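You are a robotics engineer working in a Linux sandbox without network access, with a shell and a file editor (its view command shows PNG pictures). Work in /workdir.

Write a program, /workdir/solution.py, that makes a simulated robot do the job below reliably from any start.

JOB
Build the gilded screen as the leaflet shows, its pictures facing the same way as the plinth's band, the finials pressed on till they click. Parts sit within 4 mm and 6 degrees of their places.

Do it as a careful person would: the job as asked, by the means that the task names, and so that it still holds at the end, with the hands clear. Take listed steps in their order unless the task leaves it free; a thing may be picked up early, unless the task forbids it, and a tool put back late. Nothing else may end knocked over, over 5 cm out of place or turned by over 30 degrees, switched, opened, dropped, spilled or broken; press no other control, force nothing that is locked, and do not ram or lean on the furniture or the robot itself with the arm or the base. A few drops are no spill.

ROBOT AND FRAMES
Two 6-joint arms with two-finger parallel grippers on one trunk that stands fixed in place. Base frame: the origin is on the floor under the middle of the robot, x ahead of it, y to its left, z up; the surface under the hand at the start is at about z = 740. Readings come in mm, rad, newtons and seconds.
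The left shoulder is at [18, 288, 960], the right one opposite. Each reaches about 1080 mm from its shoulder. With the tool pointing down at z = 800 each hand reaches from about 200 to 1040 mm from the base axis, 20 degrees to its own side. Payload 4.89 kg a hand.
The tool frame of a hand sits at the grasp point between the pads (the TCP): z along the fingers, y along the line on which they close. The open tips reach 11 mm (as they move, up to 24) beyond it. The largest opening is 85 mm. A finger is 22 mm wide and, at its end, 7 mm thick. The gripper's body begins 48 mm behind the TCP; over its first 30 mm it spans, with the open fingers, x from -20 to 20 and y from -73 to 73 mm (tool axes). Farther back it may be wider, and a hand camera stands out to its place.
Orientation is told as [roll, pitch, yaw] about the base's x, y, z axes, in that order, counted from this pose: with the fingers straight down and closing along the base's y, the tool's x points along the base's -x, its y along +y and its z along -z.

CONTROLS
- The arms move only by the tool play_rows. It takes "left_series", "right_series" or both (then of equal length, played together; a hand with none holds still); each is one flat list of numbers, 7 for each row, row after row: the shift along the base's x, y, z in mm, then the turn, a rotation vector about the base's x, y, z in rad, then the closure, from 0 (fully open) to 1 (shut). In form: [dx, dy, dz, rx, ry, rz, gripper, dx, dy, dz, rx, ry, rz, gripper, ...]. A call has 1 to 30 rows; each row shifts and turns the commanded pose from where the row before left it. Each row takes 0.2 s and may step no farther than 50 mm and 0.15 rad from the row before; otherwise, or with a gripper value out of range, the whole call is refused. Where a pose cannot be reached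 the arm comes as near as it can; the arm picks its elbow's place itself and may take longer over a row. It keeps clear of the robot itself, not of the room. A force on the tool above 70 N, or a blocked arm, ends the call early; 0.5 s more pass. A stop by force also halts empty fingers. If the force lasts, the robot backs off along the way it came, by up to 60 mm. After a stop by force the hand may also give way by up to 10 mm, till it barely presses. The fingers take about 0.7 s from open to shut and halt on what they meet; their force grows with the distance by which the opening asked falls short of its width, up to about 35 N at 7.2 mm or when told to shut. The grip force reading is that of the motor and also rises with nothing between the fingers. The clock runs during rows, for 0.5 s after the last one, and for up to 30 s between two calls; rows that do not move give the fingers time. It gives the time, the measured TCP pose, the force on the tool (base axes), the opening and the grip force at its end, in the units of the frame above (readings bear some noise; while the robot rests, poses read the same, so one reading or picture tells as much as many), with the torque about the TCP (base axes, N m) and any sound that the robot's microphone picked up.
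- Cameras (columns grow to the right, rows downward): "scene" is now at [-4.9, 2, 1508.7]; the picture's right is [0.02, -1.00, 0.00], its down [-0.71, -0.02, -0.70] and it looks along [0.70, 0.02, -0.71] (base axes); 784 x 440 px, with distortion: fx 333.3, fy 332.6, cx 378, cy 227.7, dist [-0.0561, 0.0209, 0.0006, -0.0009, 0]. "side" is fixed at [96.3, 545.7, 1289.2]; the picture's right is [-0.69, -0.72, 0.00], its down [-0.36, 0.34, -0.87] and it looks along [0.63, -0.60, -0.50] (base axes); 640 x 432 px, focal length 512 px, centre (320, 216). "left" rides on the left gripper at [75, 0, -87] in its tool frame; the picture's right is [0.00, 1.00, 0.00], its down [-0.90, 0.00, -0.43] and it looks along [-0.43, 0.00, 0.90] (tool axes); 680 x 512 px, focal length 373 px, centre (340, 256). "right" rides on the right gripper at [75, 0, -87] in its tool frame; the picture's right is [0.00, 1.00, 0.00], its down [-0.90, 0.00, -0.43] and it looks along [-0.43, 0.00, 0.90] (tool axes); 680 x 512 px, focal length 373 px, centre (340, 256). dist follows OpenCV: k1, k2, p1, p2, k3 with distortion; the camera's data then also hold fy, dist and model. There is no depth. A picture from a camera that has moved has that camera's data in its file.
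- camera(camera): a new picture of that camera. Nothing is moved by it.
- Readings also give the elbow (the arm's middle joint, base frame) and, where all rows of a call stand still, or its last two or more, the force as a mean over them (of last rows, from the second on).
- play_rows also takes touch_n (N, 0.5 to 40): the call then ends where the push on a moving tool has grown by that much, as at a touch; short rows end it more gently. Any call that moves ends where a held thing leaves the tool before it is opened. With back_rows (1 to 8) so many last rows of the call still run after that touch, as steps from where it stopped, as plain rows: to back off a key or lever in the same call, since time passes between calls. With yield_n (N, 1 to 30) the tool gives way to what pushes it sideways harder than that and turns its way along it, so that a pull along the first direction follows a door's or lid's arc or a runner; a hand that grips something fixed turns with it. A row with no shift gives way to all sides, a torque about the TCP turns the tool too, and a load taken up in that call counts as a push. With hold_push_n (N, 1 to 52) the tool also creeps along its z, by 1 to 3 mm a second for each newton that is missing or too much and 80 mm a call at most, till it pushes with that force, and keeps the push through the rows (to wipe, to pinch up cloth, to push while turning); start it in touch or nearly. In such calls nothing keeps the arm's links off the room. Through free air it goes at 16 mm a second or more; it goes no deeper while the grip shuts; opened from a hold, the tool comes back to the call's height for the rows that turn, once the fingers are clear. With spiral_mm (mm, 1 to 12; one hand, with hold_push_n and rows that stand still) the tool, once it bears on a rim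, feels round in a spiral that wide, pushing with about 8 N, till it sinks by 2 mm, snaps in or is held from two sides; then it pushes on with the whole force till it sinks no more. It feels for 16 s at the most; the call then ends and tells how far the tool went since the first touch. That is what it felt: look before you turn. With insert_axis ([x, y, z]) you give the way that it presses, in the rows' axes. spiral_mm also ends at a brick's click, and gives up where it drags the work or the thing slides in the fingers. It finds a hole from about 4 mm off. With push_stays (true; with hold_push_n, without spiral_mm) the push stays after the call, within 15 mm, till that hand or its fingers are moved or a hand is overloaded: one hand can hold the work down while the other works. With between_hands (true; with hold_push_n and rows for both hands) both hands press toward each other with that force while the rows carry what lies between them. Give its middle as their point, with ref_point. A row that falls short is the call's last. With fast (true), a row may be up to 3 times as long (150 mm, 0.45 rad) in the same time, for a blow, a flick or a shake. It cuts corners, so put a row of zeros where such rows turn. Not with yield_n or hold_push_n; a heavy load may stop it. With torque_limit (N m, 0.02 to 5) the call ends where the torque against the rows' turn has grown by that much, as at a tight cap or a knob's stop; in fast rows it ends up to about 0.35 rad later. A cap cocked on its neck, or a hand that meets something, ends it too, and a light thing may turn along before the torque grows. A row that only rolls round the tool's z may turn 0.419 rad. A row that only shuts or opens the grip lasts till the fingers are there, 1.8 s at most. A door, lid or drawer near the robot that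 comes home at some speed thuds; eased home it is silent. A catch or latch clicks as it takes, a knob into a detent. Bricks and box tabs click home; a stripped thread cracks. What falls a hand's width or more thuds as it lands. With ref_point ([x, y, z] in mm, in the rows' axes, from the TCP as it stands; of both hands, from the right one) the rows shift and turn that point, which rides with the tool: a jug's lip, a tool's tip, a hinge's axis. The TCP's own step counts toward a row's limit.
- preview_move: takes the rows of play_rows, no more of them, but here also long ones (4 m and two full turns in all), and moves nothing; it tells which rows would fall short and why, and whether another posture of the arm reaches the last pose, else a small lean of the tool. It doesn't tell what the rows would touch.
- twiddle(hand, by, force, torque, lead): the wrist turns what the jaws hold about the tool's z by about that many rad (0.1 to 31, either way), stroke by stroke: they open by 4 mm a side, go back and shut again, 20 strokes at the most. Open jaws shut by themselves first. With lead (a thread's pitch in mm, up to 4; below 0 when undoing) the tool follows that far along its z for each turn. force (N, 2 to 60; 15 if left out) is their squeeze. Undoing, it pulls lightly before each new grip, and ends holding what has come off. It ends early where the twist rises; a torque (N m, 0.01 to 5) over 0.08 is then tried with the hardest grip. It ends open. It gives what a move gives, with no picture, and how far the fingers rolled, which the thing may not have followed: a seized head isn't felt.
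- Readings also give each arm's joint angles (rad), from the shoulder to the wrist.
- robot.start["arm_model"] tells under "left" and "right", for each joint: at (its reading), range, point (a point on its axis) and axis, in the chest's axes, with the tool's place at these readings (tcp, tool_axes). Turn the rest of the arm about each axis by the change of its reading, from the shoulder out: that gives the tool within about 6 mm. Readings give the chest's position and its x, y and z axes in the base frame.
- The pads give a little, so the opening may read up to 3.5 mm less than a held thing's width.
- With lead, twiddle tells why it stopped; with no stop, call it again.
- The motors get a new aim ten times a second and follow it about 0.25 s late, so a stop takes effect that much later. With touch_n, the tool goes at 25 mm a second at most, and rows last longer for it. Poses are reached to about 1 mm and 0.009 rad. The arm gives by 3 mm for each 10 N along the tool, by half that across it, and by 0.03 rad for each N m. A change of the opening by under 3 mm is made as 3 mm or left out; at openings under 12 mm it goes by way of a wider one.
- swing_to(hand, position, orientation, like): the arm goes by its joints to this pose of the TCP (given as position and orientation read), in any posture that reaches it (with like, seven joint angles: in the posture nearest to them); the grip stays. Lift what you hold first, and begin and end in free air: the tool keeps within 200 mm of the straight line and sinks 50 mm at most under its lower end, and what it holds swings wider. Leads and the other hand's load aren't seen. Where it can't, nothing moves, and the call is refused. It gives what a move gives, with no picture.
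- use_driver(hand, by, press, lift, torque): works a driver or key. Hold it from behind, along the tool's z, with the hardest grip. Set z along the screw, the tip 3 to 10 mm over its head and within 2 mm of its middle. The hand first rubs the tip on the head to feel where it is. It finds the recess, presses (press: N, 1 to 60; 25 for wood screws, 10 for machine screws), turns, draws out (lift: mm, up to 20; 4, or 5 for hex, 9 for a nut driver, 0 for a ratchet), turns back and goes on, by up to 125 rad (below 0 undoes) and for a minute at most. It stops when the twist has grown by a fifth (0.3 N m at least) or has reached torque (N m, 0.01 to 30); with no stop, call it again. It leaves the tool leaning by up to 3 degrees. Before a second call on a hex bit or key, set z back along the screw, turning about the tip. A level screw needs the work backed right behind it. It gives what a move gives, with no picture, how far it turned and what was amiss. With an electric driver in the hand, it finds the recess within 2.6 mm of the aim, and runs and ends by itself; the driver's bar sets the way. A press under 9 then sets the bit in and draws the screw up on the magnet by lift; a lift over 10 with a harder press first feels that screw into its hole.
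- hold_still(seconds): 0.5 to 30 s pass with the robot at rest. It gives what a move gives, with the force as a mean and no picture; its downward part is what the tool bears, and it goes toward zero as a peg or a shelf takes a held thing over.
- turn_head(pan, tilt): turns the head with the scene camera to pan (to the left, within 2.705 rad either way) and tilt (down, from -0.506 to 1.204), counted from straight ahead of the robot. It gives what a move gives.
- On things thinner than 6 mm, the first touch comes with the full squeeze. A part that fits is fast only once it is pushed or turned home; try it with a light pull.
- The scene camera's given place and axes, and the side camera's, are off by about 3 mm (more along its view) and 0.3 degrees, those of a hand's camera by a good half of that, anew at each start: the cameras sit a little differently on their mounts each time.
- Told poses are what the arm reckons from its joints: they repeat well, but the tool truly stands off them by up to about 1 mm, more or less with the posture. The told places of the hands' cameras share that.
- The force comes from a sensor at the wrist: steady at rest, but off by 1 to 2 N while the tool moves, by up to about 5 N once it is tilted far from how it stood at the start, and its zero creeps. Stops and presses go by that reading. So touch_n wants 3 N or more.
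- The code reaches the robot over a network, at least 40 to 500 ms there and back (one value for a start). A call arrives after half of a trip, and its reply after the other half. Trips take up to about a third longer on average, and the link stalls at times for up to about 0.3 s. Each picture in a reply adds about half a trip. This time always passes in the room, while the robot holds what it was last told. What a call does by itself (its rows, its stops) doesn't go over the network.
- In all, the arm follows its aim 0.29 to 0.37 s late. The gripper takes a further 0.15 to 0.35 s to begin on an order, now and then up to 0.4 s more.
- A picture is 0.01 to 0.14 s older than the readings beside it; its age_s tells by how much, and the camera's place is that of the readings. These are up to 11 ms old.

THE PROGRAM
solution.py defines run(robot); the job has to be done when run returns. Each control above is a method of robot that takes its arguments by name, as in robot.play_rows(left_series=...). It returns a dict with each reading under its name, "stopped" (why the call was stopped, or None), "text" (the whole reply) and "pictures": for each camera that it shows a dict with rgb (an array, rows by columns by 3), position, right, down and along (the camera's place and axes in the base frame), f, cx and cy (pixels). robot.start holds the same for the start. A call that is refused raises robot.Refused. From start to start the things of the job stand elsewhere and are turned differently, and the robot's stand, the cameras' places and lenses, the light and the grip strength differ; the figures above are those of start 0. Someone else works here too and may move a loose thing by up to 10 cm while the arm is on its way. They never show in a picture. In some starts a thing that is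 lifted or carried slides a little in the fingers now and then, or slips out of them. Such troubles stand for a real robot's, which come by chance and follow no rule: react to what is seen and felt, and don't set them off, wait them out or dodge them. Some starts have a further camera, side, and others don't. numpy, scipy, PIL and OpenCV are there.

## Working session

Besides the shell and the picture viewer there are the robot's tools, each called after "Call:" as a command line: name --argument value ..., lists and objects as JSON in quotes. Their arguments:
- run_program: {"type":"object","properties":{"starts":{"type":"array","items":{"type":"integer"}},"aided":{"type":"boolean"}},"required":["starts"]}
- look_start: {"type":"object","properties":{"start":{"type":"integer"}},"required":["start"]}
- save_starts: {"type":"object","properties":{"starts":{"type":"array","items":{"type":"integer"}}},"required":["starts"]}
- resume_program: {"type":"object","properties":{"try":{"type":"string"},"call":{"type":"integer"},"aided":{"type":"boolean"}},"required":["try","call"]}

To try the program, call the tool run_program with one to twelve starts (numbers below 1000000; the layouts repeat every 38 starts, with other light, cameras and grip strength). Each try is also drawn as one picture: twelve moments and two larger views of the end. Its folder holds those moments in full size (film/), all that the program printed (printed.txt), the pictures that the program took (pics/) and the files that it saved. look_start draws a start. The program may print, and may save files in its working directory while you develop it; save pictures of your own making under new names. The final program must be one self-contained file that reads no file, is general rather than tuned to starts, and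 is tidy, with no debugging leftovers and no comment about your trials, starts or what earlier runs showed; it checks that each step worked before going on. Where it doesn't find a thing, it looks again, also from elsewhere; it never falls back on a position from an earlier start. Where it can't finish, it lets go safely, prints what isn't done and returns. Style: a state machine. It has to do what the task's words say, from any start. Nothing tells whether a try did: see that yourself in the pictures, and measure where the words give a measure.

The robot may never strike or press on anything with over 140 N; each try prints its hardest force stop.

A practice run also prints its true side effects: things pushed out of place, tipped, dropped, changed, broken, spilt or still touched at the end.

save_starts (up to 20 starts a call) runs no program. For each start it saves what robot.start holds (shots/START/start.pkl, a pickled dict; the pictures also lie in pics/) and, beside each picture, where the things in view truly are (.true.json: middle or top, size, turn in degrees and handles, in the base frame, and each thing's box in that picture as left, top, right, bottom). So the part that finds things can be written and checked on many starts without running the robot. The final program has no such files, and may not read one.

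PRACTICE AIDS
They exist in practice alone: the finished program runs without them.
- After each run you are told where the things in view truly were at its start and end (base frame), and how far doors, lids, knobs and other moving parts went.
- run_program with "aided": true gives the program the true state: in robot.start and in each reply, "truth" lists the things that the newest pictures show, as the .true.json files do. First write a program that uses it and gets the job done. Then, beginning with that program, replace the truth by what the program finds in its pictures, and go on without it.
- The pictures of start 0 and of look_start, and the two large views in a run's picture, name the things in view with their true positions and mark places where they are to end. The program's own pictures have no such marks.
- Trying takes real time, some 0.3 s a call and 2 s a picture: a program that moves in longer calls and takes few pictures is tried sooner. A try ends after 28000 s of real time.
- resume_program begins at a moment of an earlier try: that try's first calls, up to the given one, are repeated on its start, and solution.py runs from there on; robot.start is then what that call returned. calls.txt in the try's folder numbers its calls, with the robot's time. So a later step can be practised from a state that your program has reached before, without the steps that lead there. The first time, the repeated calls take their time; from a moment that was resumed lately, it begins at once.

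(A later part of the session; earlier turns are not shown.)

```bash
cd /workdir && ls && wc -l src/* && cat src/a_head.py src/f_hand.py
```

```text
build.py
cal005.npy
cases.py
dev.py
dv.py
e1.py
e2.py
e3.py
e4.py
e5.py
e6.py
lg.sh
lib0.py
mont.py
pics
pl005.npy
rp.py
runs
shots
sim.py
solution.py
solution_x.py
src
src_v1
src_v2
src_v3
src_v4
src_v5
src_v6
start0
sub.py
t1.py
t10.py
t11.py
t12.py
t13.py
t14.py
t15.py
t16.py
t17.py
t18.py
t19.py
t2.py
t20.py
t21.py
t22.py
t23.py
t24.py
t25.py
t26.py
t27.py
t28.py
t29.py
t3.py
t30.py
t31.py
t32.py
t33.py
t34.py
t35.py
t36.py
t37.py
t38.py
t39.py
t4.py
t40.py
t41.py
t42.py
t43.py
t44.py
t45.py
t46.py
t47.py
t48.py
t49.py
t5.py
t50.py
t51.py
t52.py
t53.py
t54.py
t55.py
t56.py
t57.py
t58.py
t59.py
t6.py
t60.py
t61.py
t62.py
t63.py
t64.py
t65.py
t66.py
t67.py
t68.py
t69.py
t7.py
t70.py
t71.py
t8.py
t9.py
tr.sh
v
x1.py
x2.py
x3.py
x4.py
    15 src/a_head.py
   154 src/b_geom.py
    94 src/c_shape.py
   116 src/d_arm.py
   263 src/d_parts.py
   233 src/e_view.py
   347 src/f_hand.py
   408 src/g_scene.py
   254 src/h_plan.py
   464 src/j_job.py
   109 src/z_dev.py
  2457 total
"""Builds the gilded screen: posts, green panels, rails, pictures, beam, finials, crest.

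Every part is found by fitting its outline to pictures of the hand cameras, is measured again
in the fingers before it is set in, and is looked at once more when it has been let go.
Lengths are in mm and angles in rad; a pose is a 4 x 4 matrix in the robot's base frame.
"""
import copy
import enum
import functools
import itertools

import cv2
import numpy as np
from scipy.spatial.transform import Rotation



# ------------------------------------------------------------------ moving a hand

# The clearance kept by each box of a hand: palm, fingers, wrist with camera, arm.
MARGINS = np.array([4] + [0.8, 2, 3, 3] * 2 + [4] * 3 + [15] * 5)
# How far a hand stands back before it takes a part, how far once it is clear, and how much it opens to let go.
STANDOFF, CLEAR, RELEASE = 35.0, 70.0, 9.0
# How far from the tool's axis a camera has its target, clear of the fingers.
AIM = 0.25
SIGHTS = np.array([heading(turn) * np.cos(dip) - Z * np.sin(dip)
                   for dip in (0.3, 0.55, 0.75, 0.98, 1.2, 1.45) for turn in np.arange(24) * np.pi / 12])
# How near the two grippers may come to each other.
HAND_GAP = 5.0
# The motors' aim moves in whole mm and in turns of this size.
TURN_STEP = np.radians(0.5)


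class Trouble(Exception):
    """A step did not go as planned; the job looks again and makes a new plan."""


def back(tool, distance):
    return tool @ pose(-distance * Z)


def raised(frame, height):
    return shifted(frame, height * Z)


def apart(first, second):
    """How far two poses are from each other, with a turn counted as a way."""
    return norm(first[:3, 3] - second[:3, 3]) + 100 * norm(turn_between(first, second))


def on_grid(start, goal):
    """The pose nearest to a goal that whole steps of the motors' aim lead to."""
    turn = np.round(turn_between(start, goal) / TURN_STEP) * TURN_STEP
    return pose(start[:3, 3] + np.round(goal[:3, 3] - start[:3, 3]), pose(turn=turn)[:3, :3] @ start[:3, :3])


class Link:
    """Calls the robot's controls and keeps its newest readings."""

    def __init__(self, robot):
        self.robot = robot
        self.readings = dict(robot.start)
        self.heard, self.popped = [], False

    def call(self, control, **arguments):
        try:
            reply = getattr(self.robot, control)(**arguments)
        except self.robot.Refused as refusal:
            raise Trouble(f'{control} was refused: {refusal}') from refusal
        self.readings.update(reply)
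        self.heard.append(str(reply.get('heard')))
        self.popped |= 'pop' in self.heard[-1]
        return reply

    def clicked(self):
        return any('snap' in sound or 'click' in sound for sound in self.heard)


class Hand:
    """One arm with its gripper, its camera and the part that it holds."""

    def __init__(self, side, link):
        self.side, self.link = side, link
        start = link.readings
        self.arm = Arm(np.add(start['arm_model'][side]['point'][0], start['chest position']))
        self.home = facing((440, np.sign(self.arm.base[1]) * 590, 1100), -Z, Y)
        self.parked = self.boxes(self.home, WIDEST)
        self.asked = WIDEST
        self.tried = []
        self.correction, self.neutral = np.eye(4), NEUTRAL
        self.part, self.grip = None, None
        self.other = None

    def reading(self, name):
        return np.array(self.link.readings[f'{self.side}_{name}'], float)

    @property
    def tool(self):
        turn = Rotation.from_euler('xyz', self.reading('orientation')).as_matrix()
        return pose(self.reading('position'), turn * (-1, 1, -1))

    @property
    def opening(self):
        return float(np.clip(self.reading('width'), 0, WIDEST))

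    def boxes(self, tool, opening):
        return gripper_boxes(tool, opening) + self.arm.boxes(tool)

    def load(self, tool):
        return placed(tool @ self.grip, self.part.kind.shape.hull) if self.part else []

    def body(self):
        """Boxes round the arm and its load as they stand."""
        return self.boxes(self.tool, self.opening) + self.load(self.tool)

    def room(self, tool, opening, obstacles):
        """About how many mm the hand has to spare at a pose; below 0 where it can't stand.

        The other arm's home is always kept free.
        """
        spare = self.arm.spare(tool)
        if spare < 0:
            return spare
        return min(spare / 2, (gaps(self.boxes(tool, opening), obstacles + self.other.parked) - MARGINS).min())

    def stretch(self, tool):
        """The cost of a pose near the end of the arm's reach; it has to be reached from above, too."""
        spare = self.arm.spare(raised(tool, 30))
        return 1.5 * max(1 - spare / 30, 0) if spare >= 0 else np.inf

    def wariness(self, tool):
        """The cost of a grasp for being like those that this hand has tried in vain."""
        return sum(2.5 * np.exp(-apart(tool, tried) / 60) for tried in self.tried)

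    def least_room(self, tools, opening, obstacles):
        least = np.inf
        for tool in tools:
            least = min(least, self.room(tool, opening, obstacles))
            if least < 0:
                break
        return least

    def calibrate(self):
        """Finds how the camera sits off its told place, from the open finger pads in its picture."""
        view, pads, tool = View(self.picture()), pad_marks(self.opening), self.tool
        right, down, along = view.told[:3, :3].T
        found = scan(pads, [tool], lattice((right, 6, 0.5), (down, 6, 0.5), (along, 9, 1)), [view], 0.27)[0][1]
        rough = pose(view.told[:3, :3].T @ (tool[:3, 3] - found[:3, 3]))
        change, _ = adjust([(view, pads, (), lambda x: inverse(view.told @ rough @ nudge(x)) @ tool)],
                           [3, 3, 3, 0.002, 0.002, 0.002], (3, 3, 2, 2, 1.5, 1.5))
        self.correction = rough @ nudge(change)

    def picture(self):
        return self.link.call('camera', camera=self.side)['pictures'][self.side]

    def look(self):
        blockers = self.other.boxes(self.other.tool, self.other.opening)
        return View(self.picture(), self.correction, placed(self.tool, finger_boxes(self.opening)),
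                    blockers, self.neutral)

    def play(self, poses, **options):
        """Moves through poses, one to a row, and comes to rest; returns the last reply."""
        poses = [self.tool] + poses + (poses[-1:] or [self.tool])
        rows = [[*(b[:3, 3] - a[:3, 3]), *turn_between(a, b), 1 - self.asked / WIDEST]
                for a, b in zip(poses, poses[1:])]
        for batch in np.array_split(rows, 1 + (len(rows) - 1) // 30):
            reply = self.link.call('play_rows', **{f'{self.side}_series': batch.ravel().tolist()}, **options)
            if self.part and self.opening < 4:
                name, self.part = self.part.kind.name, None
                raise Trouble(f'the {name} slipped out of the {self.side} hand')
            if reply['stopped']:
                break
        return reply

    def move(self, *goals, step=40.0, **options):
        """Goes straight from goal to goal through free air."""
        for goal in goals:
            reply = self.play(self.arm.path(self.tool, on_grid(self.tool, goal), step), **options)
            if reply['stopped'] or apart(self.tool, goal) > 15:
                raise Trouble(f'the {self.side} hand fell short of its goal: {reply["stopped"]}')

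    def aim(self, goal):
        """Brings the sole of the held part to where a goal has it, leaning a little if that helps."""
        sole = apply(self.grip, self.part.kind.sole)

        def offsets(tool):
            return apply(goal, sole) - apply(tool, sole)

        def miss(tool):
            return np.linalg.norm(offsets(tool) * (1, 1, 0.2), axis=1).max() + 15 * norm(turn_between(tool, goal))

        for _ in range(3):
            leans = lattice((X, TURN_STEP, TURN_STEP), (Y, TURN_STEP, TURN_STEP))
            turned = [pose(turn=lean) @ on_grid(self.tool, goal) for lean in leans]
            best = min((on_grid(self.tool, shifted(tool, offsets(tool).mean(0))) for tool in turned), key=miss)
            if miss(self.tool) < miss(best) + 0.3:
                break
            self.move(best, step=4, touch_n=8)

    def feel(self, goal, force, step=4.0):
        """Goes toward a pose till the push has grown by force; returns how many mm are left."""
        reply = self.play(self.arm.path(self.tool, on_grid(self.tool, goal), step, 0.04), touch_n=force)
        short = self.tool[:3, 3] - goal[:3, 3]
        if norm(short) > 3 and not reply['stopped']:
            # Without a stop the motors go on aiming at the goal, so the push has to be taken back.
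            self.play(self.arm.path(self.tool, shifted(self.tool, short), 10))
        return norm(short)

    def open_to(self, opening):
        self.asked = float(np.clip(opening, 0, WIDEST))
        self.play([self.tool])

    def seize(self, part, grasp):
        """Moves in on a part by touch and shuts the fingers on it."""
        tool = part.pose @ grasp.tool
        self.move(back(tool, STANDOFF), step=8)
        if self.feel(tool, 5, step=3) > 2.5:
            raise Trouble(f'the fingers met something beside the {part.kind.name}')
        self.open_to(0)
        if abs(self.opening - grasp.width) > 3.5:
            raise Trouble(f'the fingers closed to {self.opening:.0f} mm instead of {grasp.width:.0f} mm')
        self.part, self.grip = part, inverse(grasp.tool)

    def regrip(self, held):
        """Notes the pose at which the held part is seen; how a finial is rolled doesn't matter."""
        if self.part.kind is FINIAL:
            held = facing(held[:3, 3], held[:3, 2], (self.tool @ self.grip)[:3, 1])
        self.grip = inverse(self.tool) @ held
        return held

    def let_go(self, width=None, lift=2.0):
        """Opens a little wider than the part is, rises, and draws back by touch as far as the arm allows."""
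        self.part = None
        self.open_to((width or self.opening) + RELEASE)
        way = (back(raised(self.tool, lift), far) for far in np.linspace(0, CLEAR, 15))
        way = list(itertools.takewhile(lambda tool: self.arm.spare(tool) > -10, way))
        if self.play(way[:1] + way, touch_n=8)['stopped']:
            raise Trouble(f'the {self.side} hand caught on something as it drew back')

    def goes(self, goal, obstacles, roomy=False):
        """Goes to a pose round the obstacles and the other arm; tells whether there was a way.

        Unless a roomy way is asked for, a narrow one is gone slowly and by touch.
        """
        if apart(self.tool, goal) < 1:
            return True
        if self.room(goal, self.opening, self.other.body()) < 0:
            return False
        router = Router(self, goal, obstacles + self.other.body())
        chain = router.plain(0.1)
        if chain:
            self.move(*chain)
        elif not roomy:
            chain = router.plain(0.02) or router.winding(0.02) or router.plain(0) or router.winding(0)
            self.move(*chain or [], step=15, touch_n=12)
        return bool(chain)

    def spread(self, opening, obstacles):
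        """Sets the empty fingers to an opening, at the nearest place where they have room for that."""
        if abs(opening - self.asked) < 1:
            return
        widths, others = np.linspace(self.opening, opening, 4), obstacles + self.other.body()
        places = (self.tool, back(self.tool, 50), raised(self.tool, 80), raised(self.tool, 160))
        self.travel(next((place for place in places if all(self.room(place, width, others) > 2 for width in widths)),
                         self.home), obstacles)
        self.open_to(opening)

    def travel(self, goal, obstacles, opening=None):
        """Goes to a pose round the obstacles, with an opening; the other arm makes way where it has to."""
        if opening is not None:
            self.spread(opening, obstacles)
        if not self.goes(goal, obstacles):
            if self.other.part or apart(self.other.tool, self.other.home) < 20:
                raise Trouble(f'no free way for the {self.side} hand')
            if not (self.other.goes(self.other.home, obstacles) and self.goes(goal, obstacles)):
                raise Trouble(f'the other arm bars the way of the {self.side} hand')

    def viewpoints(self, target, distance, obstacles, cost, like):
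        """Free poses that show a target from different sides, as (cost, pose), the best first.

        cost(eye) rates a place of the camera; the wrist is turned much as in the pose like.
        """
        eyes = target - distance * SIGHTS
        prices, waiting, given = [cost(eye) for eye in eyes], [], []
        for index in np.argsort(prices):
            waiting.sort(key=lambda entry: entry[0])
            while waiting and waiting[0][0] <= prices[index]:
                total, tool = waiting.pop(0)
                if (all(apart(tool, other) > 100 for other in given)
                        and all(self.room(tool, opening, obstacles) > 12 for opening in (WIDEST, 40))):
                    given.append(tool)
                    yield total, tool
            level = facing(eyes[index], SIGHTS[index], np.cross(Z, SIGHTS[index]))
            for roll in np.arange(8) * np.pi / 4:
                tool = level @ spin(Z, roll) @ spin(Y, AIM) @ pose(-CAMERA)
                waiting.append((prices[index] + 0.1 * abs(self.arm.twist(tool) - self.arm.twist(like)), tool))

    def visit(self, viewpoints, obstacles):
        """Goes with open fingers to the first of some viewpoints that it can get to; tells whether it did."""
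        self.spread(WIDEST, obstacles)
        return any(self.goes(tool, obstacles, roomy=True) for _, tool in itertools.islice(viewpoints, 4))


class Router:
    """Finds a chain of straight moves that takes a hand to a goal.

    The way keeps 10 mm clear; near an end that has less, the clearance grows by widening for each mm.
    """

    def __init__(self, hand, goal, obstacles):
        self.hand, self.obstacles, self.known = hand, obstacles, {}
        self.start, self.goal, self.opening = hand.tool, goal, hand.opening
        self.ends = [(tool, min(self.room(tool), 2) - 1) for tool in (self.start, goal)]

    def room(self, tool):
        room, load = self.hand.room(tool, self.opening, self.obstacles), self.hand.load(tool)
        return min(room, gaps(load, self.obstacles).min()) if load else room

    def is_free(self, first, second, widening):
        key = first.tobytes(), second.tobytes(), widening
            self.known[key] = all(
                self.room(tool) >= min([10] + [least + widening * apart(tool, end) for end, least in self.ends])
                for tool in self.hand.arm.path(first, second, 15, 0.07))

    def escapes(self, tool, widening):
        """Short chains that lead from a pose toward free air."""
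        homeward = unit((self.hand.arm.base - tool[:3, 3]) * (1, 1, 0))
        chains = [[tool]]
        for way in (Z, -tool[:3, 2], unit(Z + homeward), unit(Z - X)):
            steps = (shifted(tool, far * way) for far in (40, 90, 150, 220))
            chains += [[tool, step] for step in
                       itertools.takewhile(lambda step: self.is_free(tool, step, widening), steps)]
        return chains

    def plain(self, widening):
        """The shortest free chain by way of escapes and a place in mid-air, or None."""
        halfway = self.hand.arm.path(self.start, self.goal, 20)
        halfway = halfway[len(halfway) // 2]
        middles = [[], [self.hand.home]] + [[pose((x, halfway[1, 3], z), halfway[:3, :3])]
                                            for x, z in ((480, 1000), (480, 1120), (620, 1080))]
        chains = [out + middle + into[::-1] for out, middle, into in itertools.product(
            self.escapes(self.start, widening), middles, self.escapes(self.goal, widening))]
        chains.sort(key=lambda chain: sum(30 + apart(a, b) for a, b in zip(chain, chain[1:])))
        return next((chain[1:] for chain in chains
                     if all(self.is_free(a, b, widening) for a, b in zip(chain, chain[1:]))), None)

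    def winding(self, widening):
        """A free chain found by growing random branches from both ends till they meet, or None."""
        chance, trees = np.random.default_rng(0), ([[self.start]], [[self.goal]])
        for turn in range(600):
            own, other = trees[turn % 2], trees[1 - turn % 2]
            chain = max((own[index] for index in chance.integers(len(own), size=3)), key=lambda chain: chain[-1][2, 3])
            size = chance.uniform(0.2, 1)
            step = shifted(chain[-1], size * chance.normal((0, 0, 40), 30)) @ pose(turn=size * chance.normal(0, 0.2, 3))
            if self.is_free(chain[-1], step, widening):
                own.append(chain + [step])
                nearest = min(other, key=lambda rival: apart(rival[-1], step))
                if self.is_free(step, nearest[-1], widening):
                    return (own[-1] + nearest[::-1] if turn % 2 == 0 else nearest + own[-1][::-1])[1:]
        return None
```

```bash
cd /workdir && cat src/j_job.py
```

```text
# ------------------------------------------------------------------ the job

class State(enum.Enum):
    PREPARE = 'calibrate the hand cameras and clear the view'
    LOCATE = 'find the jig from afar'
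    SURVEY = 'look over the whole table'
    SEARCH = 'look round for a part that is not where it was'
    CHOOSE = 'pick the next slot, its part and the grasp'
    APPROACH = 'come near the part and see where it lies'
    GRASP = 'take the part and lift it'
    HAND_OVER = 'pass the part to the other hand'
    REPLAN = 'plan anew for the part as it is held'
    CARRY = 'bring the part over its slot'
    ALIGN = 'line the part up by sight'
    INSERT = 'lower the part by touch'
    SNAP = 'push the finial on till it clicks'
    RELEASE = 'let go and draw back'
    CHECK = 'see whether the part sits'
    INSPECT = 'take a closer look at a part that does not seem to sit'
    PRESS = 'press the part home with a finger tip'
    REVIEW = 'see whether the finials and the crest are still on'
    RECOVER = 'get clear after a trouble'
    SET_DOWN = 'lay the part down on a free spot'
    FINISH = 'take the hands away'
    DONE = 'done'


MOST_TROUBLES = 14
MOST_SURVEYS = 4
MOST_PRESSES = 2
# How far above its seat a part may be seen and still count as home.
HOME = 3.5
HEAD_TURNS = ((0, 0.79), (0.35, 0.7), (-0.35, 0.7), (0, 0.55))


class Job:
    """The state machine: each state is a method that returns the next state."""

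    def __init__(self, robot):
        self.link = Link(robot)
        self.hands = [Hand(side, self.link) for side in ('left', 'right')]
        self.hands[0].other, self.hands[1].other = self.hands[::-1]
        self.scene = None
        self.plan = None
        self.seat = None
        self.lost_at = self.doubted = self.suspects = None
        self.finished = {}
        self.surveys = self.troubles = self.presses = 0

    def run(self, state=State.PREPARE):
        while state is not State.DONE:
            try:
                state = getattr(self, state.name.lower())()
            except (Trouble, ValueError) as trouble:
                print(f'While trying to {state.value}: {trouble}.')
                self.troubles += 1
                if state is State.FINISH:
                    break
                state = State.FINISH if self.troubles > MOST_TROUBLES + 3 else State.RECOVER
        steps = self.scene.steps if self.scene else leaflet_steps()
        left = [slot.kind.name for step in steps for slot in step if slot not in self.finished]
        print('Not done: ' + ', '.join(left) + '.' if left else 'The screen is built.')

    @property
    def hand(self):
        """The hand that holds the part of the plan, or is to take it."""
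        return self.plan.legs[0].hand

    def park(self, *hands):
        for hand in hands:
            if apart(hand.tool, hand.home) > 20:
                hand.travel(hand.home, self.scene.obstacles())

    # Finding things

    def overview(self):
        return View(self.link.call('camera', camera='scene')['pictures']['scene'])

    def look_from(self, targets):
        """Takes a picture of each (point, direction of sight, distance) with the hand that does it best."""
        scene, shots, tours = self.scene, [], {hand: [] for hand in self.hands}
        obstacles = scene.obstacles() + placed(scene.jig, [UNSEEN_POSTS] if scene.missing(POST) else [])
        for target, sight, distance in targets:
            offers = [(cost + norm(hand.arm.base - target) / 500 + farther / 100, tool, hand)
                      for hand in self.hands for farther in (0, 25)
                      for cost, tool in itertools.islice(hand.viewpoints(
                          target, distance + farther, obstacles, lambda eye: 4 * angle_between(unit(target - eye), sight),
                          hand.home), 1)]
            if offers:
                _, tool, hand = min(offers, key=lambda offer: offer[0])
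                tours[hand].append(tool)
        self.park(*self.hands)
        for hand, tools in tours.items():
            while tools:
                tools.sort(key=lambda tool: apart(tool, hand.tool))
                if hand.visit([(0, tools.pop(0))], obstacles):
                    shots.append((hand, hand.look()))
            hand.travel(hand.home, obstacles)
        if not shots:
            raise Trouble('no hand gets to where it could see')
        return shots

    def prepare(self):
        for hand in self.hands:
            hand.calibrate()
            hand.goes(hand.home, [UNSEEN])
        return State.LOCATE

    def locate(self):
        for pan, tilt in HEAD_TURNS:
            self.link.call('turn_head', pan=pan, tilt=tilt)
            view = self.overview()
            jig, quality = find_plinth(view)
            if quality > 0.35:
                self.scene = self.scene or Scene(jig)
                self.scene.jig = jig
                self.scene.find_leaflet([view])
                return State.SURVEY
        raise Trouble('the plinth is nowhere to be seen')

    def survey(self):
        scene, turn = self.scene, heading(0.9 * self.surveys * (-1) ** self.surveys)
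        self.surveys += 1
        shots = self.look_from([(apply(scene.jig, (x, y, BOARD_TOP)), np.sin(lean) * turn - np.cos(lean) * Z, 300)
                                for x, lean in ((-140, 0.37), (-10, 0.6), (100, 0.15))
                                for y in (-350, -180, -10, 150, 300, 440)])
        views = [view for _, view in shots]
        if not scene.find_jig(views):
            return State.LOCATE if self.surveys < MOST_SURVEYS else State.FINISH
        for hand in self.hands:
            own = [view for owner, view in shots if owner is hand]
            hand.neutral = scene.board_tint(own, hand.neutral)
            for view in own:
                view.neutral = hand.neutral
        scene.find_leaflet(views + [self.overview()])
        scene.take_stock(views, scene.ground(), thorough=self.surveys > 1 or bool(scene.built()))
        return State.SURVEY if self.surveys < 2 and any(map(scene.missing, KINDS)) else State.CHOOSE

    def search(self):
        middle = apply(inverse(self.scene.jig), self.lost_at) * (1, 1, 0) + BOARD_TOP * Z
        shots = self.look_from([(apply(self.scene.jig, middle + 50 * heading(turn)),
                                 unit(-0.5 * heading(turn) - Z), 280) for turn in np.pi / 4 + np.arange(4) * QUARTER])
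        self.scene.take_stock([view for _, view in shots], self.scene.ground(middle, (170, 170)))
        return State.SURVEY if any(map(self.scene.missing, KINDS)) and not self.surveys else State.CHOOSE

    def lose(self, place):
        """Notes that the part of the plan has to be found again, about at this place."""
        print(f'Looking for the {self.plan.part.kind.name} again.')
        if self.plan.part in self.scene.parts:
            self.scene.parts.remove(self.plan.part)
        self.lost_at, self.plan = place, None
        self.troubles += 1
        return State.SEARCH

    # Taking a part

    def choose(self):
        scene, self.plan, self.presses = self.scene, None, 0
        if self.doubted:
            # A part that was let go in its slot and has turned up nowhere else must be there.
            self.doubted.filled, self.doubted = scene.missing(self.doubted.kind) > 0, None
        slots = scene.next_slots()
        if self.troubles > MOST_TROUBLES:
            return State.FINISH
        if not slots:
            return State.REVIEW
        parts = [part for part in scene.parts if part.kind in [slot.kind for slot in slots]]
        middle = np.mean([part.centre for part in parts] or [0 * X], 0)
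        slots.sort(key=lambda slot: -norm(apply(scene.jig, slot.joint) - middle))
        for squeeze in (0, SQUEEZE):
            self.plan = best_plan([[Planner(self.hands, scene, part, slot, squeeze)
                                    for part in parts if part.kind is slot.kind] for slot in slots])
            if self.plan:
                return State.APPROACH
        return State.SURVEY if self.surveys < MOST_SURVEYS else State.FINISH

    def approach(self):
        scene, hand, part, legs = self.scene, self.hand, self.plan.part, self.plan.legs
        grasp, planned, views = legs[0].grasp, part.pose, []
        hand.tried.append(part.pose @ grasp.tool)
        self.park(hand.other)
        for close in (False, True):
            standoff = back(part.pose @ grasp.tool, STANDOFF)
            if close:
                hand.travel(standoff, scene.obstacles(), legs[0].opening)
            elif not hand.visit(self.side_views(part, standoff), scene.obstacles()):
                continue
            views.append(hand.look())
            if not scene.follow(part, views, 1.2 if len(views) > 1 else 3, 1.2):
                return self.lose(part.centre)
            if part.kind.moved(planned, part.pose) > 3:
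                cost, leg = Planner(self.hands, scene, part, self.plan.slot, legs[0].squeeze).take(hand, grasp)
                if cost == np.inf:
                    self.troubles += 1
                    return State.CHOOSE
                legs[0] = leg
        hand.asked = legs[0].opening
        return State.GRASP

    def side_views(self, part, standoff):
        """Poses from which the hand sees a part from another side than at its standoff."""
        marks, in_way = apply(part.pose, part.kind.shape.points[::10]), self.scene.solids(part)
        own, face = unit(part.centre - apply(standoff, CAMERA)), part.pose[:3, 0]

        def cost(eye):
            sight = unit(part.centre - eye)
            return (4 * hidden(eye, marks, in_way).mean() + 3 * max(sight @ own - 0.5, 0) + 2 * (sight[2] + 0.75) ** 2
                    - 0.5 * sight[0] - (sight @ face if part.holder else 0))

        return self.hand.viewpoints(part.centre, 150 + 0.8 * part.kind.radius, self.scene.obstacles(), cost, standoff)

    def grasp(self):
        hand, part, grasp = self.hand, self.plan.part, self.plan.legs[0].grasp
        hand.seize(part, grasp)
        self.scene.parts.remove(part)
        hand.move(raised(hand.tool, 40), step=8)
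        return self.onward()

    def onward(self):
        if self.plan.twin is None:
            return State.SET_DOWN
        return State.HAND_OVER if len(self.plan.legs) > 1 else State.CARRY

    def has_slid(self):
        """Whether the part lies so differently in the fingers that the plan may not hold."""
        return self.plan.part.kind.moved(inverse(self.plan.legs[0].grasp.tool), self.hand.grip) > 7

    def hand_over(self):
        giver, leg, part = self.hand, self.plan.legs[1], self.plan.part
        taker, kind, obstacles = leg.hand, part.kind, self.scene.obstacles()
        self.park(taker)
        giver.travel(leg.meeting @ inverse(giver.grip), obstacles)
        taker.travel(back(leg.meeting @ leg.grasp.tool, CLEAR), obstacles, leg.opening)
        views = [taker.look(), giver.look()]
        held, quality = best_polish(kind, giver.tool @ giver.grip, views, [], [kind.slack(1), kind.slack(3)],
                                    giver.tool)
        if quality < 0.4:
            raise Trouble(f'the {kind.name} is not to be seen in the fingers')
        part.pose = giver.regrip(held)
        if self.has_slid():
            return State.REPLAN
        taker.seize(part, leg.grasp)
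        self.plan.legs.pop(0)
        giver.let_go()
        self.park(giver)
        return self.onward()

    def replan(self):
        plan = Planner(self.hands, self.scene, self.plan.part, self.plan.slot).from_hand(self.hand)
        if plan is None:
            return State.SET_DOWN
        self.plan = plan
        return self.onward()

    # Setting a part in

    def tool_at(self, height):
        """The pose of the tool that holds the part so far above its seat."""
        return raised(self.seat @ self.plan.twin, height) @ inverse(self.hand.grip)

    def carry(self):
        slot = self.plan.slot
        self.seat = self.scene.jig @ slot.seat
        above = self.tool_at(slot.kind.stroke + HOVER)
        self.hand.travel(shifted(above, -slot.kind.peek * self.seat[:3, 0]), self.scene.obstacles())
        self.post_watcher(self.hand, self.tool_at(self.plan.sink))
        return State.ALIGN

    def post_watcher(self, hand, low):
        """Brings the idle hand's camera to where it sees the joint, clear of the hand on its way down to low."""
        scene, slot = self.scene, self.plan.slot
        joint = apply(scene.jig, slot.joint)
        swept = hand.body() + hand.boxes(low, WIDEST) + hand.boxes(back(low, CLEAR), WIDEST)
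        in_way = gripper_boxes(hand.tool, hand.opening) + scene.solids(slot)
        held = corners(placed(raised(self.seat, slot.kind.stroke + HOVER), slot.kind.shape.hull))
        marks = np.vstack([held[held[:, 2] < joint[2] + 60], joint + lattice((X, 12, 12), (Y, 12, 12)) + Z])
        own = unit(joint - apply(hand.tool, CAMERA))

        def cost(eye):
            sight = unit(joint - eye)
            return (4 * hidden(eye, marks, in_way).mean() + 2 * (sight @ own) ** 2 + 1.5 * sight[1] ** 2
                    + 2 * (sight[2] + 0.5) ** 2)

        places = hand.other.viewpoints(joint + 5 * Z, max(200, 1.9 * slot.kind.radius), scene.obstacles() + swept,
                                       cost, hand.other.home)
        if not hand.other.visit(places, scene.obstacles()):
            self.park(hand.other)

    def views_of_slot(self):
        joint = apply(self.scene.jig, self.plan.slot.joint)
        return [hand.look() for hand in (self.hand, self.hand.other) if norm(hand.tool[:3, 3] - joint) < 300]

    def align(self):
        hand, slot = self.hand, self.plan.slot
        kind = slot.kind
        for _ in range(6):
            views = self.views_of_slot()
            held, self.seat, quality = self.scene.measure(
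                views, slot, hand.tool @ hand.grip, [kind.slack(1), kind.slack(3)], hand.tool)
            if quality < 0.4:
                raise Trouble(f'the {kind.name} is not to be seen in the fingers')
            held = hand.regrip(held)
            if self.has_slid():
                return State.REPLAN
            goal = self.tool_at(kind.stroke + 4)
            miss = np.linalg.norm(apply(goal @ hand.grip, kind.sole) - apply(held, kind.sole), axis=1).max()
            hand.aim(goal)
            if miss < 2.5:
                return State.INSERT
        raise Trouble(f'the {kind.name} could not be lined up')

    def insert(self):
        hand, kind, sink = self.hand, self.plan.slot.kind, self.plan.sink
        self.link.heard.clear()
        if hand.feel(raised(hand.tool, -10), 5, step=1) > 1.5:
            raise Trouble(f'the {kind.name} did not go in')
        if kind.stroke > sink + 20:
            hand.feel(self.tool_at(sink + 5), 8)
        low = self.tool_at(sink)[2, 3]
        hand.feel(raised(hand.tool, low - hand.tool[2, 3] - (0 if sink else 5)), 5, step=1)
        if hand.tool[2, 3] > low + (6 if kind is FINIAL else 4.5):
            raise Trouble(f'the {kind.name} stuck on its way down')
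        return State.SNAP if kind is FINIAL else State.RELEASE

    def snap(self):
        for force in (20, 30):
            if not self.link.clicked():
                self.hand.feel(raised(self.hand.tool, -14), force, step=1)
        return State.RELEASE

    def release(self):
        self.plan.slot.filled = True
        slid = max(self.tool_at(self.plan.sink)[2, 3] - self.hand.tool[2, 3], 0)
        self.hand.let_go(self.plan.legs[0].grasp.width, slid + (5 if self.plan.slot.kind is FINIAL else 2))
        return State.CHECK

    def height_over_seat(self, plan, views):
        """How far above its seat the views show a part; None if they don't show it in line with the seat."""
        scene, slot, twin = self.scene, plan.slot, plan.twin
        kind, self.seat = slot.kind, scene.jig @ slot.seat
        found, self.seat, quality = scene.measure(
            views, slot, self.seat @ twin, [[0.3, 0.3, rise, 0.01, 0.01, 0.01] for rise in (1.5, kind.stroke / 2)])
        offset = apply(found, kind.centre) - apply(self.seat @ twin, kind.centre)
        if (quality < 0.35 or paint_share(kind, found, views, scene.solids(slot)) < 0.45 or offset[2] < -5
                or norm(offset[:2]) > 4 or angle_between(found[:3, 2], Z) > np.radians(6)):
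            return None
        plan.part.pose = found
        return offset[2]

    def sits(self, height):
        """Whether a part seen at this height is home; a finial has to have clicked or to have been pressed."""
        if height is None or height > HOME:
            return False
        return self.plan.slot.kind is not FINIAL or self.link.clicked() or self.presses > 0

    def accept(self):
        self.finished[self.plan.slot], self.troubles, self.surveys = self.plan, 0, 0
        for hand in self.hands:
            hand.tried.clear()
        return State.CHOOSE

    def check(self):
        views = self.views_of_slot()
        return self.accept() if views and self.sits(self.height_over_seat(self.plan, views)) else State.INSPECT

    def inspect(self):
        slot, part = self.plan.slot, self.plan.part
        middle = apply(self.seat, slot.kind.centre)
        shots = self.look_from([(middle, unit(X + aside * Y - 0.6 * Z), 200 + slot.kind.radius) for aside in (-0.5, 0.5)])
        height = self.height_over_seat(self.plan, [view for _, view in shots])
        if self.sits(height):
            return self.accept()
        if height is None:
            slot.filled, self.doubted = False, slot
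            return self.lose(middle)
        if self.presses < MOST_PRESSES:
            return State.PRESS
        print(f'The {slot.kind.name} does not sit; taking it again.')
        slot.filled, part.holder = False, []
        self.scene.parts.append(part)
        self.troubles += 1
        return State.CHOOSE

    def press(self):
        scene, slot, part = self.scene, self.plan.slot, self.plan.part
        self.presses += 1
        top = apply(part.pose, part.kind.centre)
        top[2] = corners(part.hull)[:, 2].max()
        depth = min(part.pose[2, 3] - self.seat[2, 3], 25)
        hand, tool = pressing_pose(self.hands, top, depth, scene.obstacles(slot))
        self.plan.legs[0].hand = hand
        hand.travel(raised(tool, STANDOFF), scene.obstacles() + part.hull, 0)
        self.post_watcher(hand, raised(tool, -depth))
        hand.feel(raised(tool, -depth - 5), 8, step=2)
        for force in (25, 40) if part.kind is FINIAL else (14,):
            if not self.link.clicked():
                hand.feel(raised(hand.tool, -18), force, step=1)
        hand.move(raised(tool, STANDOFF), step=8)
        hand.spread(WIDEST, scene.obstacles() + part.hull)
        return State.CHECK

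    def review(self):
        if self.suspects is None:
            plans = [plan for slot, plan in self.finished.items() if slot.kind in (FINIAL, CREST)]
            self.suspects = [plan for plan in plans if plan.slot.kind is FINIAL and self.link.popped]
            shots = self.look_from([(apply(self.scene.jig, (0, y, 140)), unit(X - 0.5 * Z), 270) for y in (-50, 50)])
            for plan in plans:
                height = self.height_over_seat(plan, [copy.copy(view) for _, view in shots])
                if plan not in self.suspects and (height is None or height > HOME):
                    self.suspects.append(plan)
        if not self.suspects:
            return State.FINISH
        self.plan = self.finished.pop(self.suspects.pop().slot)
        self.seat = self.scene.jig @ self.plan.slot.seat
        self.link.heard.clear()
        return State.INSPECT

    # Troubles

    def recover(self):
        if self.scene is None:
            return State.LOCATE if self.troubles < 3 else State.DONE
        if self.plan is None:
            return State.CHOOSE
        hand, slot, part = self.hand, self.plan.slot, self.plan.part
        if not hand.other.part and hand.other.asked == 0:
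            hand.other.let_go(WIDEST)
        if part in self.scene.parts:
            if gaps(placed(hand.tool, finger_boxes(hand.opening)), part.hull).min() < 15:
                hand.let_go(self.plan.legs[0].opening - RELEASE)
            return State.CHOOSE
        self.seat = self.scene.jig @ slot.seat
        held = hand.tool @ hand.grip
        near = self.plan.twin is not None and norm((apply(held, part.kind.centre) - self.seat[:3, 3])[:2]) < 25
        if not hand.part:
            hand.let_go(hand.opening if slot.filled else self.plan.legs[0].grasp.width)
            slot.filled = near or slot.filled
            return State.CHECK if slot.filled else self.lose(held[:3, 3])
        if near:
            hand.move(raised(hand.tool, max(self.tool_at(slot.kind.stroke + HOVER)[2, 3] - hand.tool[2, 3], 0)), step=5)
        return State.SET_DOWN if self.troubles % 3 == 0 or self.troubles > MOST_TROUBLES else State.REPLAN

    def set_down(self):
        hand, part = self.hand, self.plan.part
        tool = resting_pose(hand, self.scene)
        hand.travel(raised(tool, 20), self.scene.obstacles())
        hand.feel(raised(tool, -12), 4, step=1.5)
        place = apply(hand.tool @ hand.grip, part.kind.centre)
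        hand.let_go()
        return self.lose(place)

    def finish(self):
        for hand in self.hands:
            if hand.part:
                hand.feel(raised(hand.tool, self.scene.jig[2, 3] + TABLE_TOP - hand.tool[2, 3]), 4)
                hand.let_go()
        self.park(*self.hands)
        return State.DONE


def run(robot):
    Job(robot).run()
```

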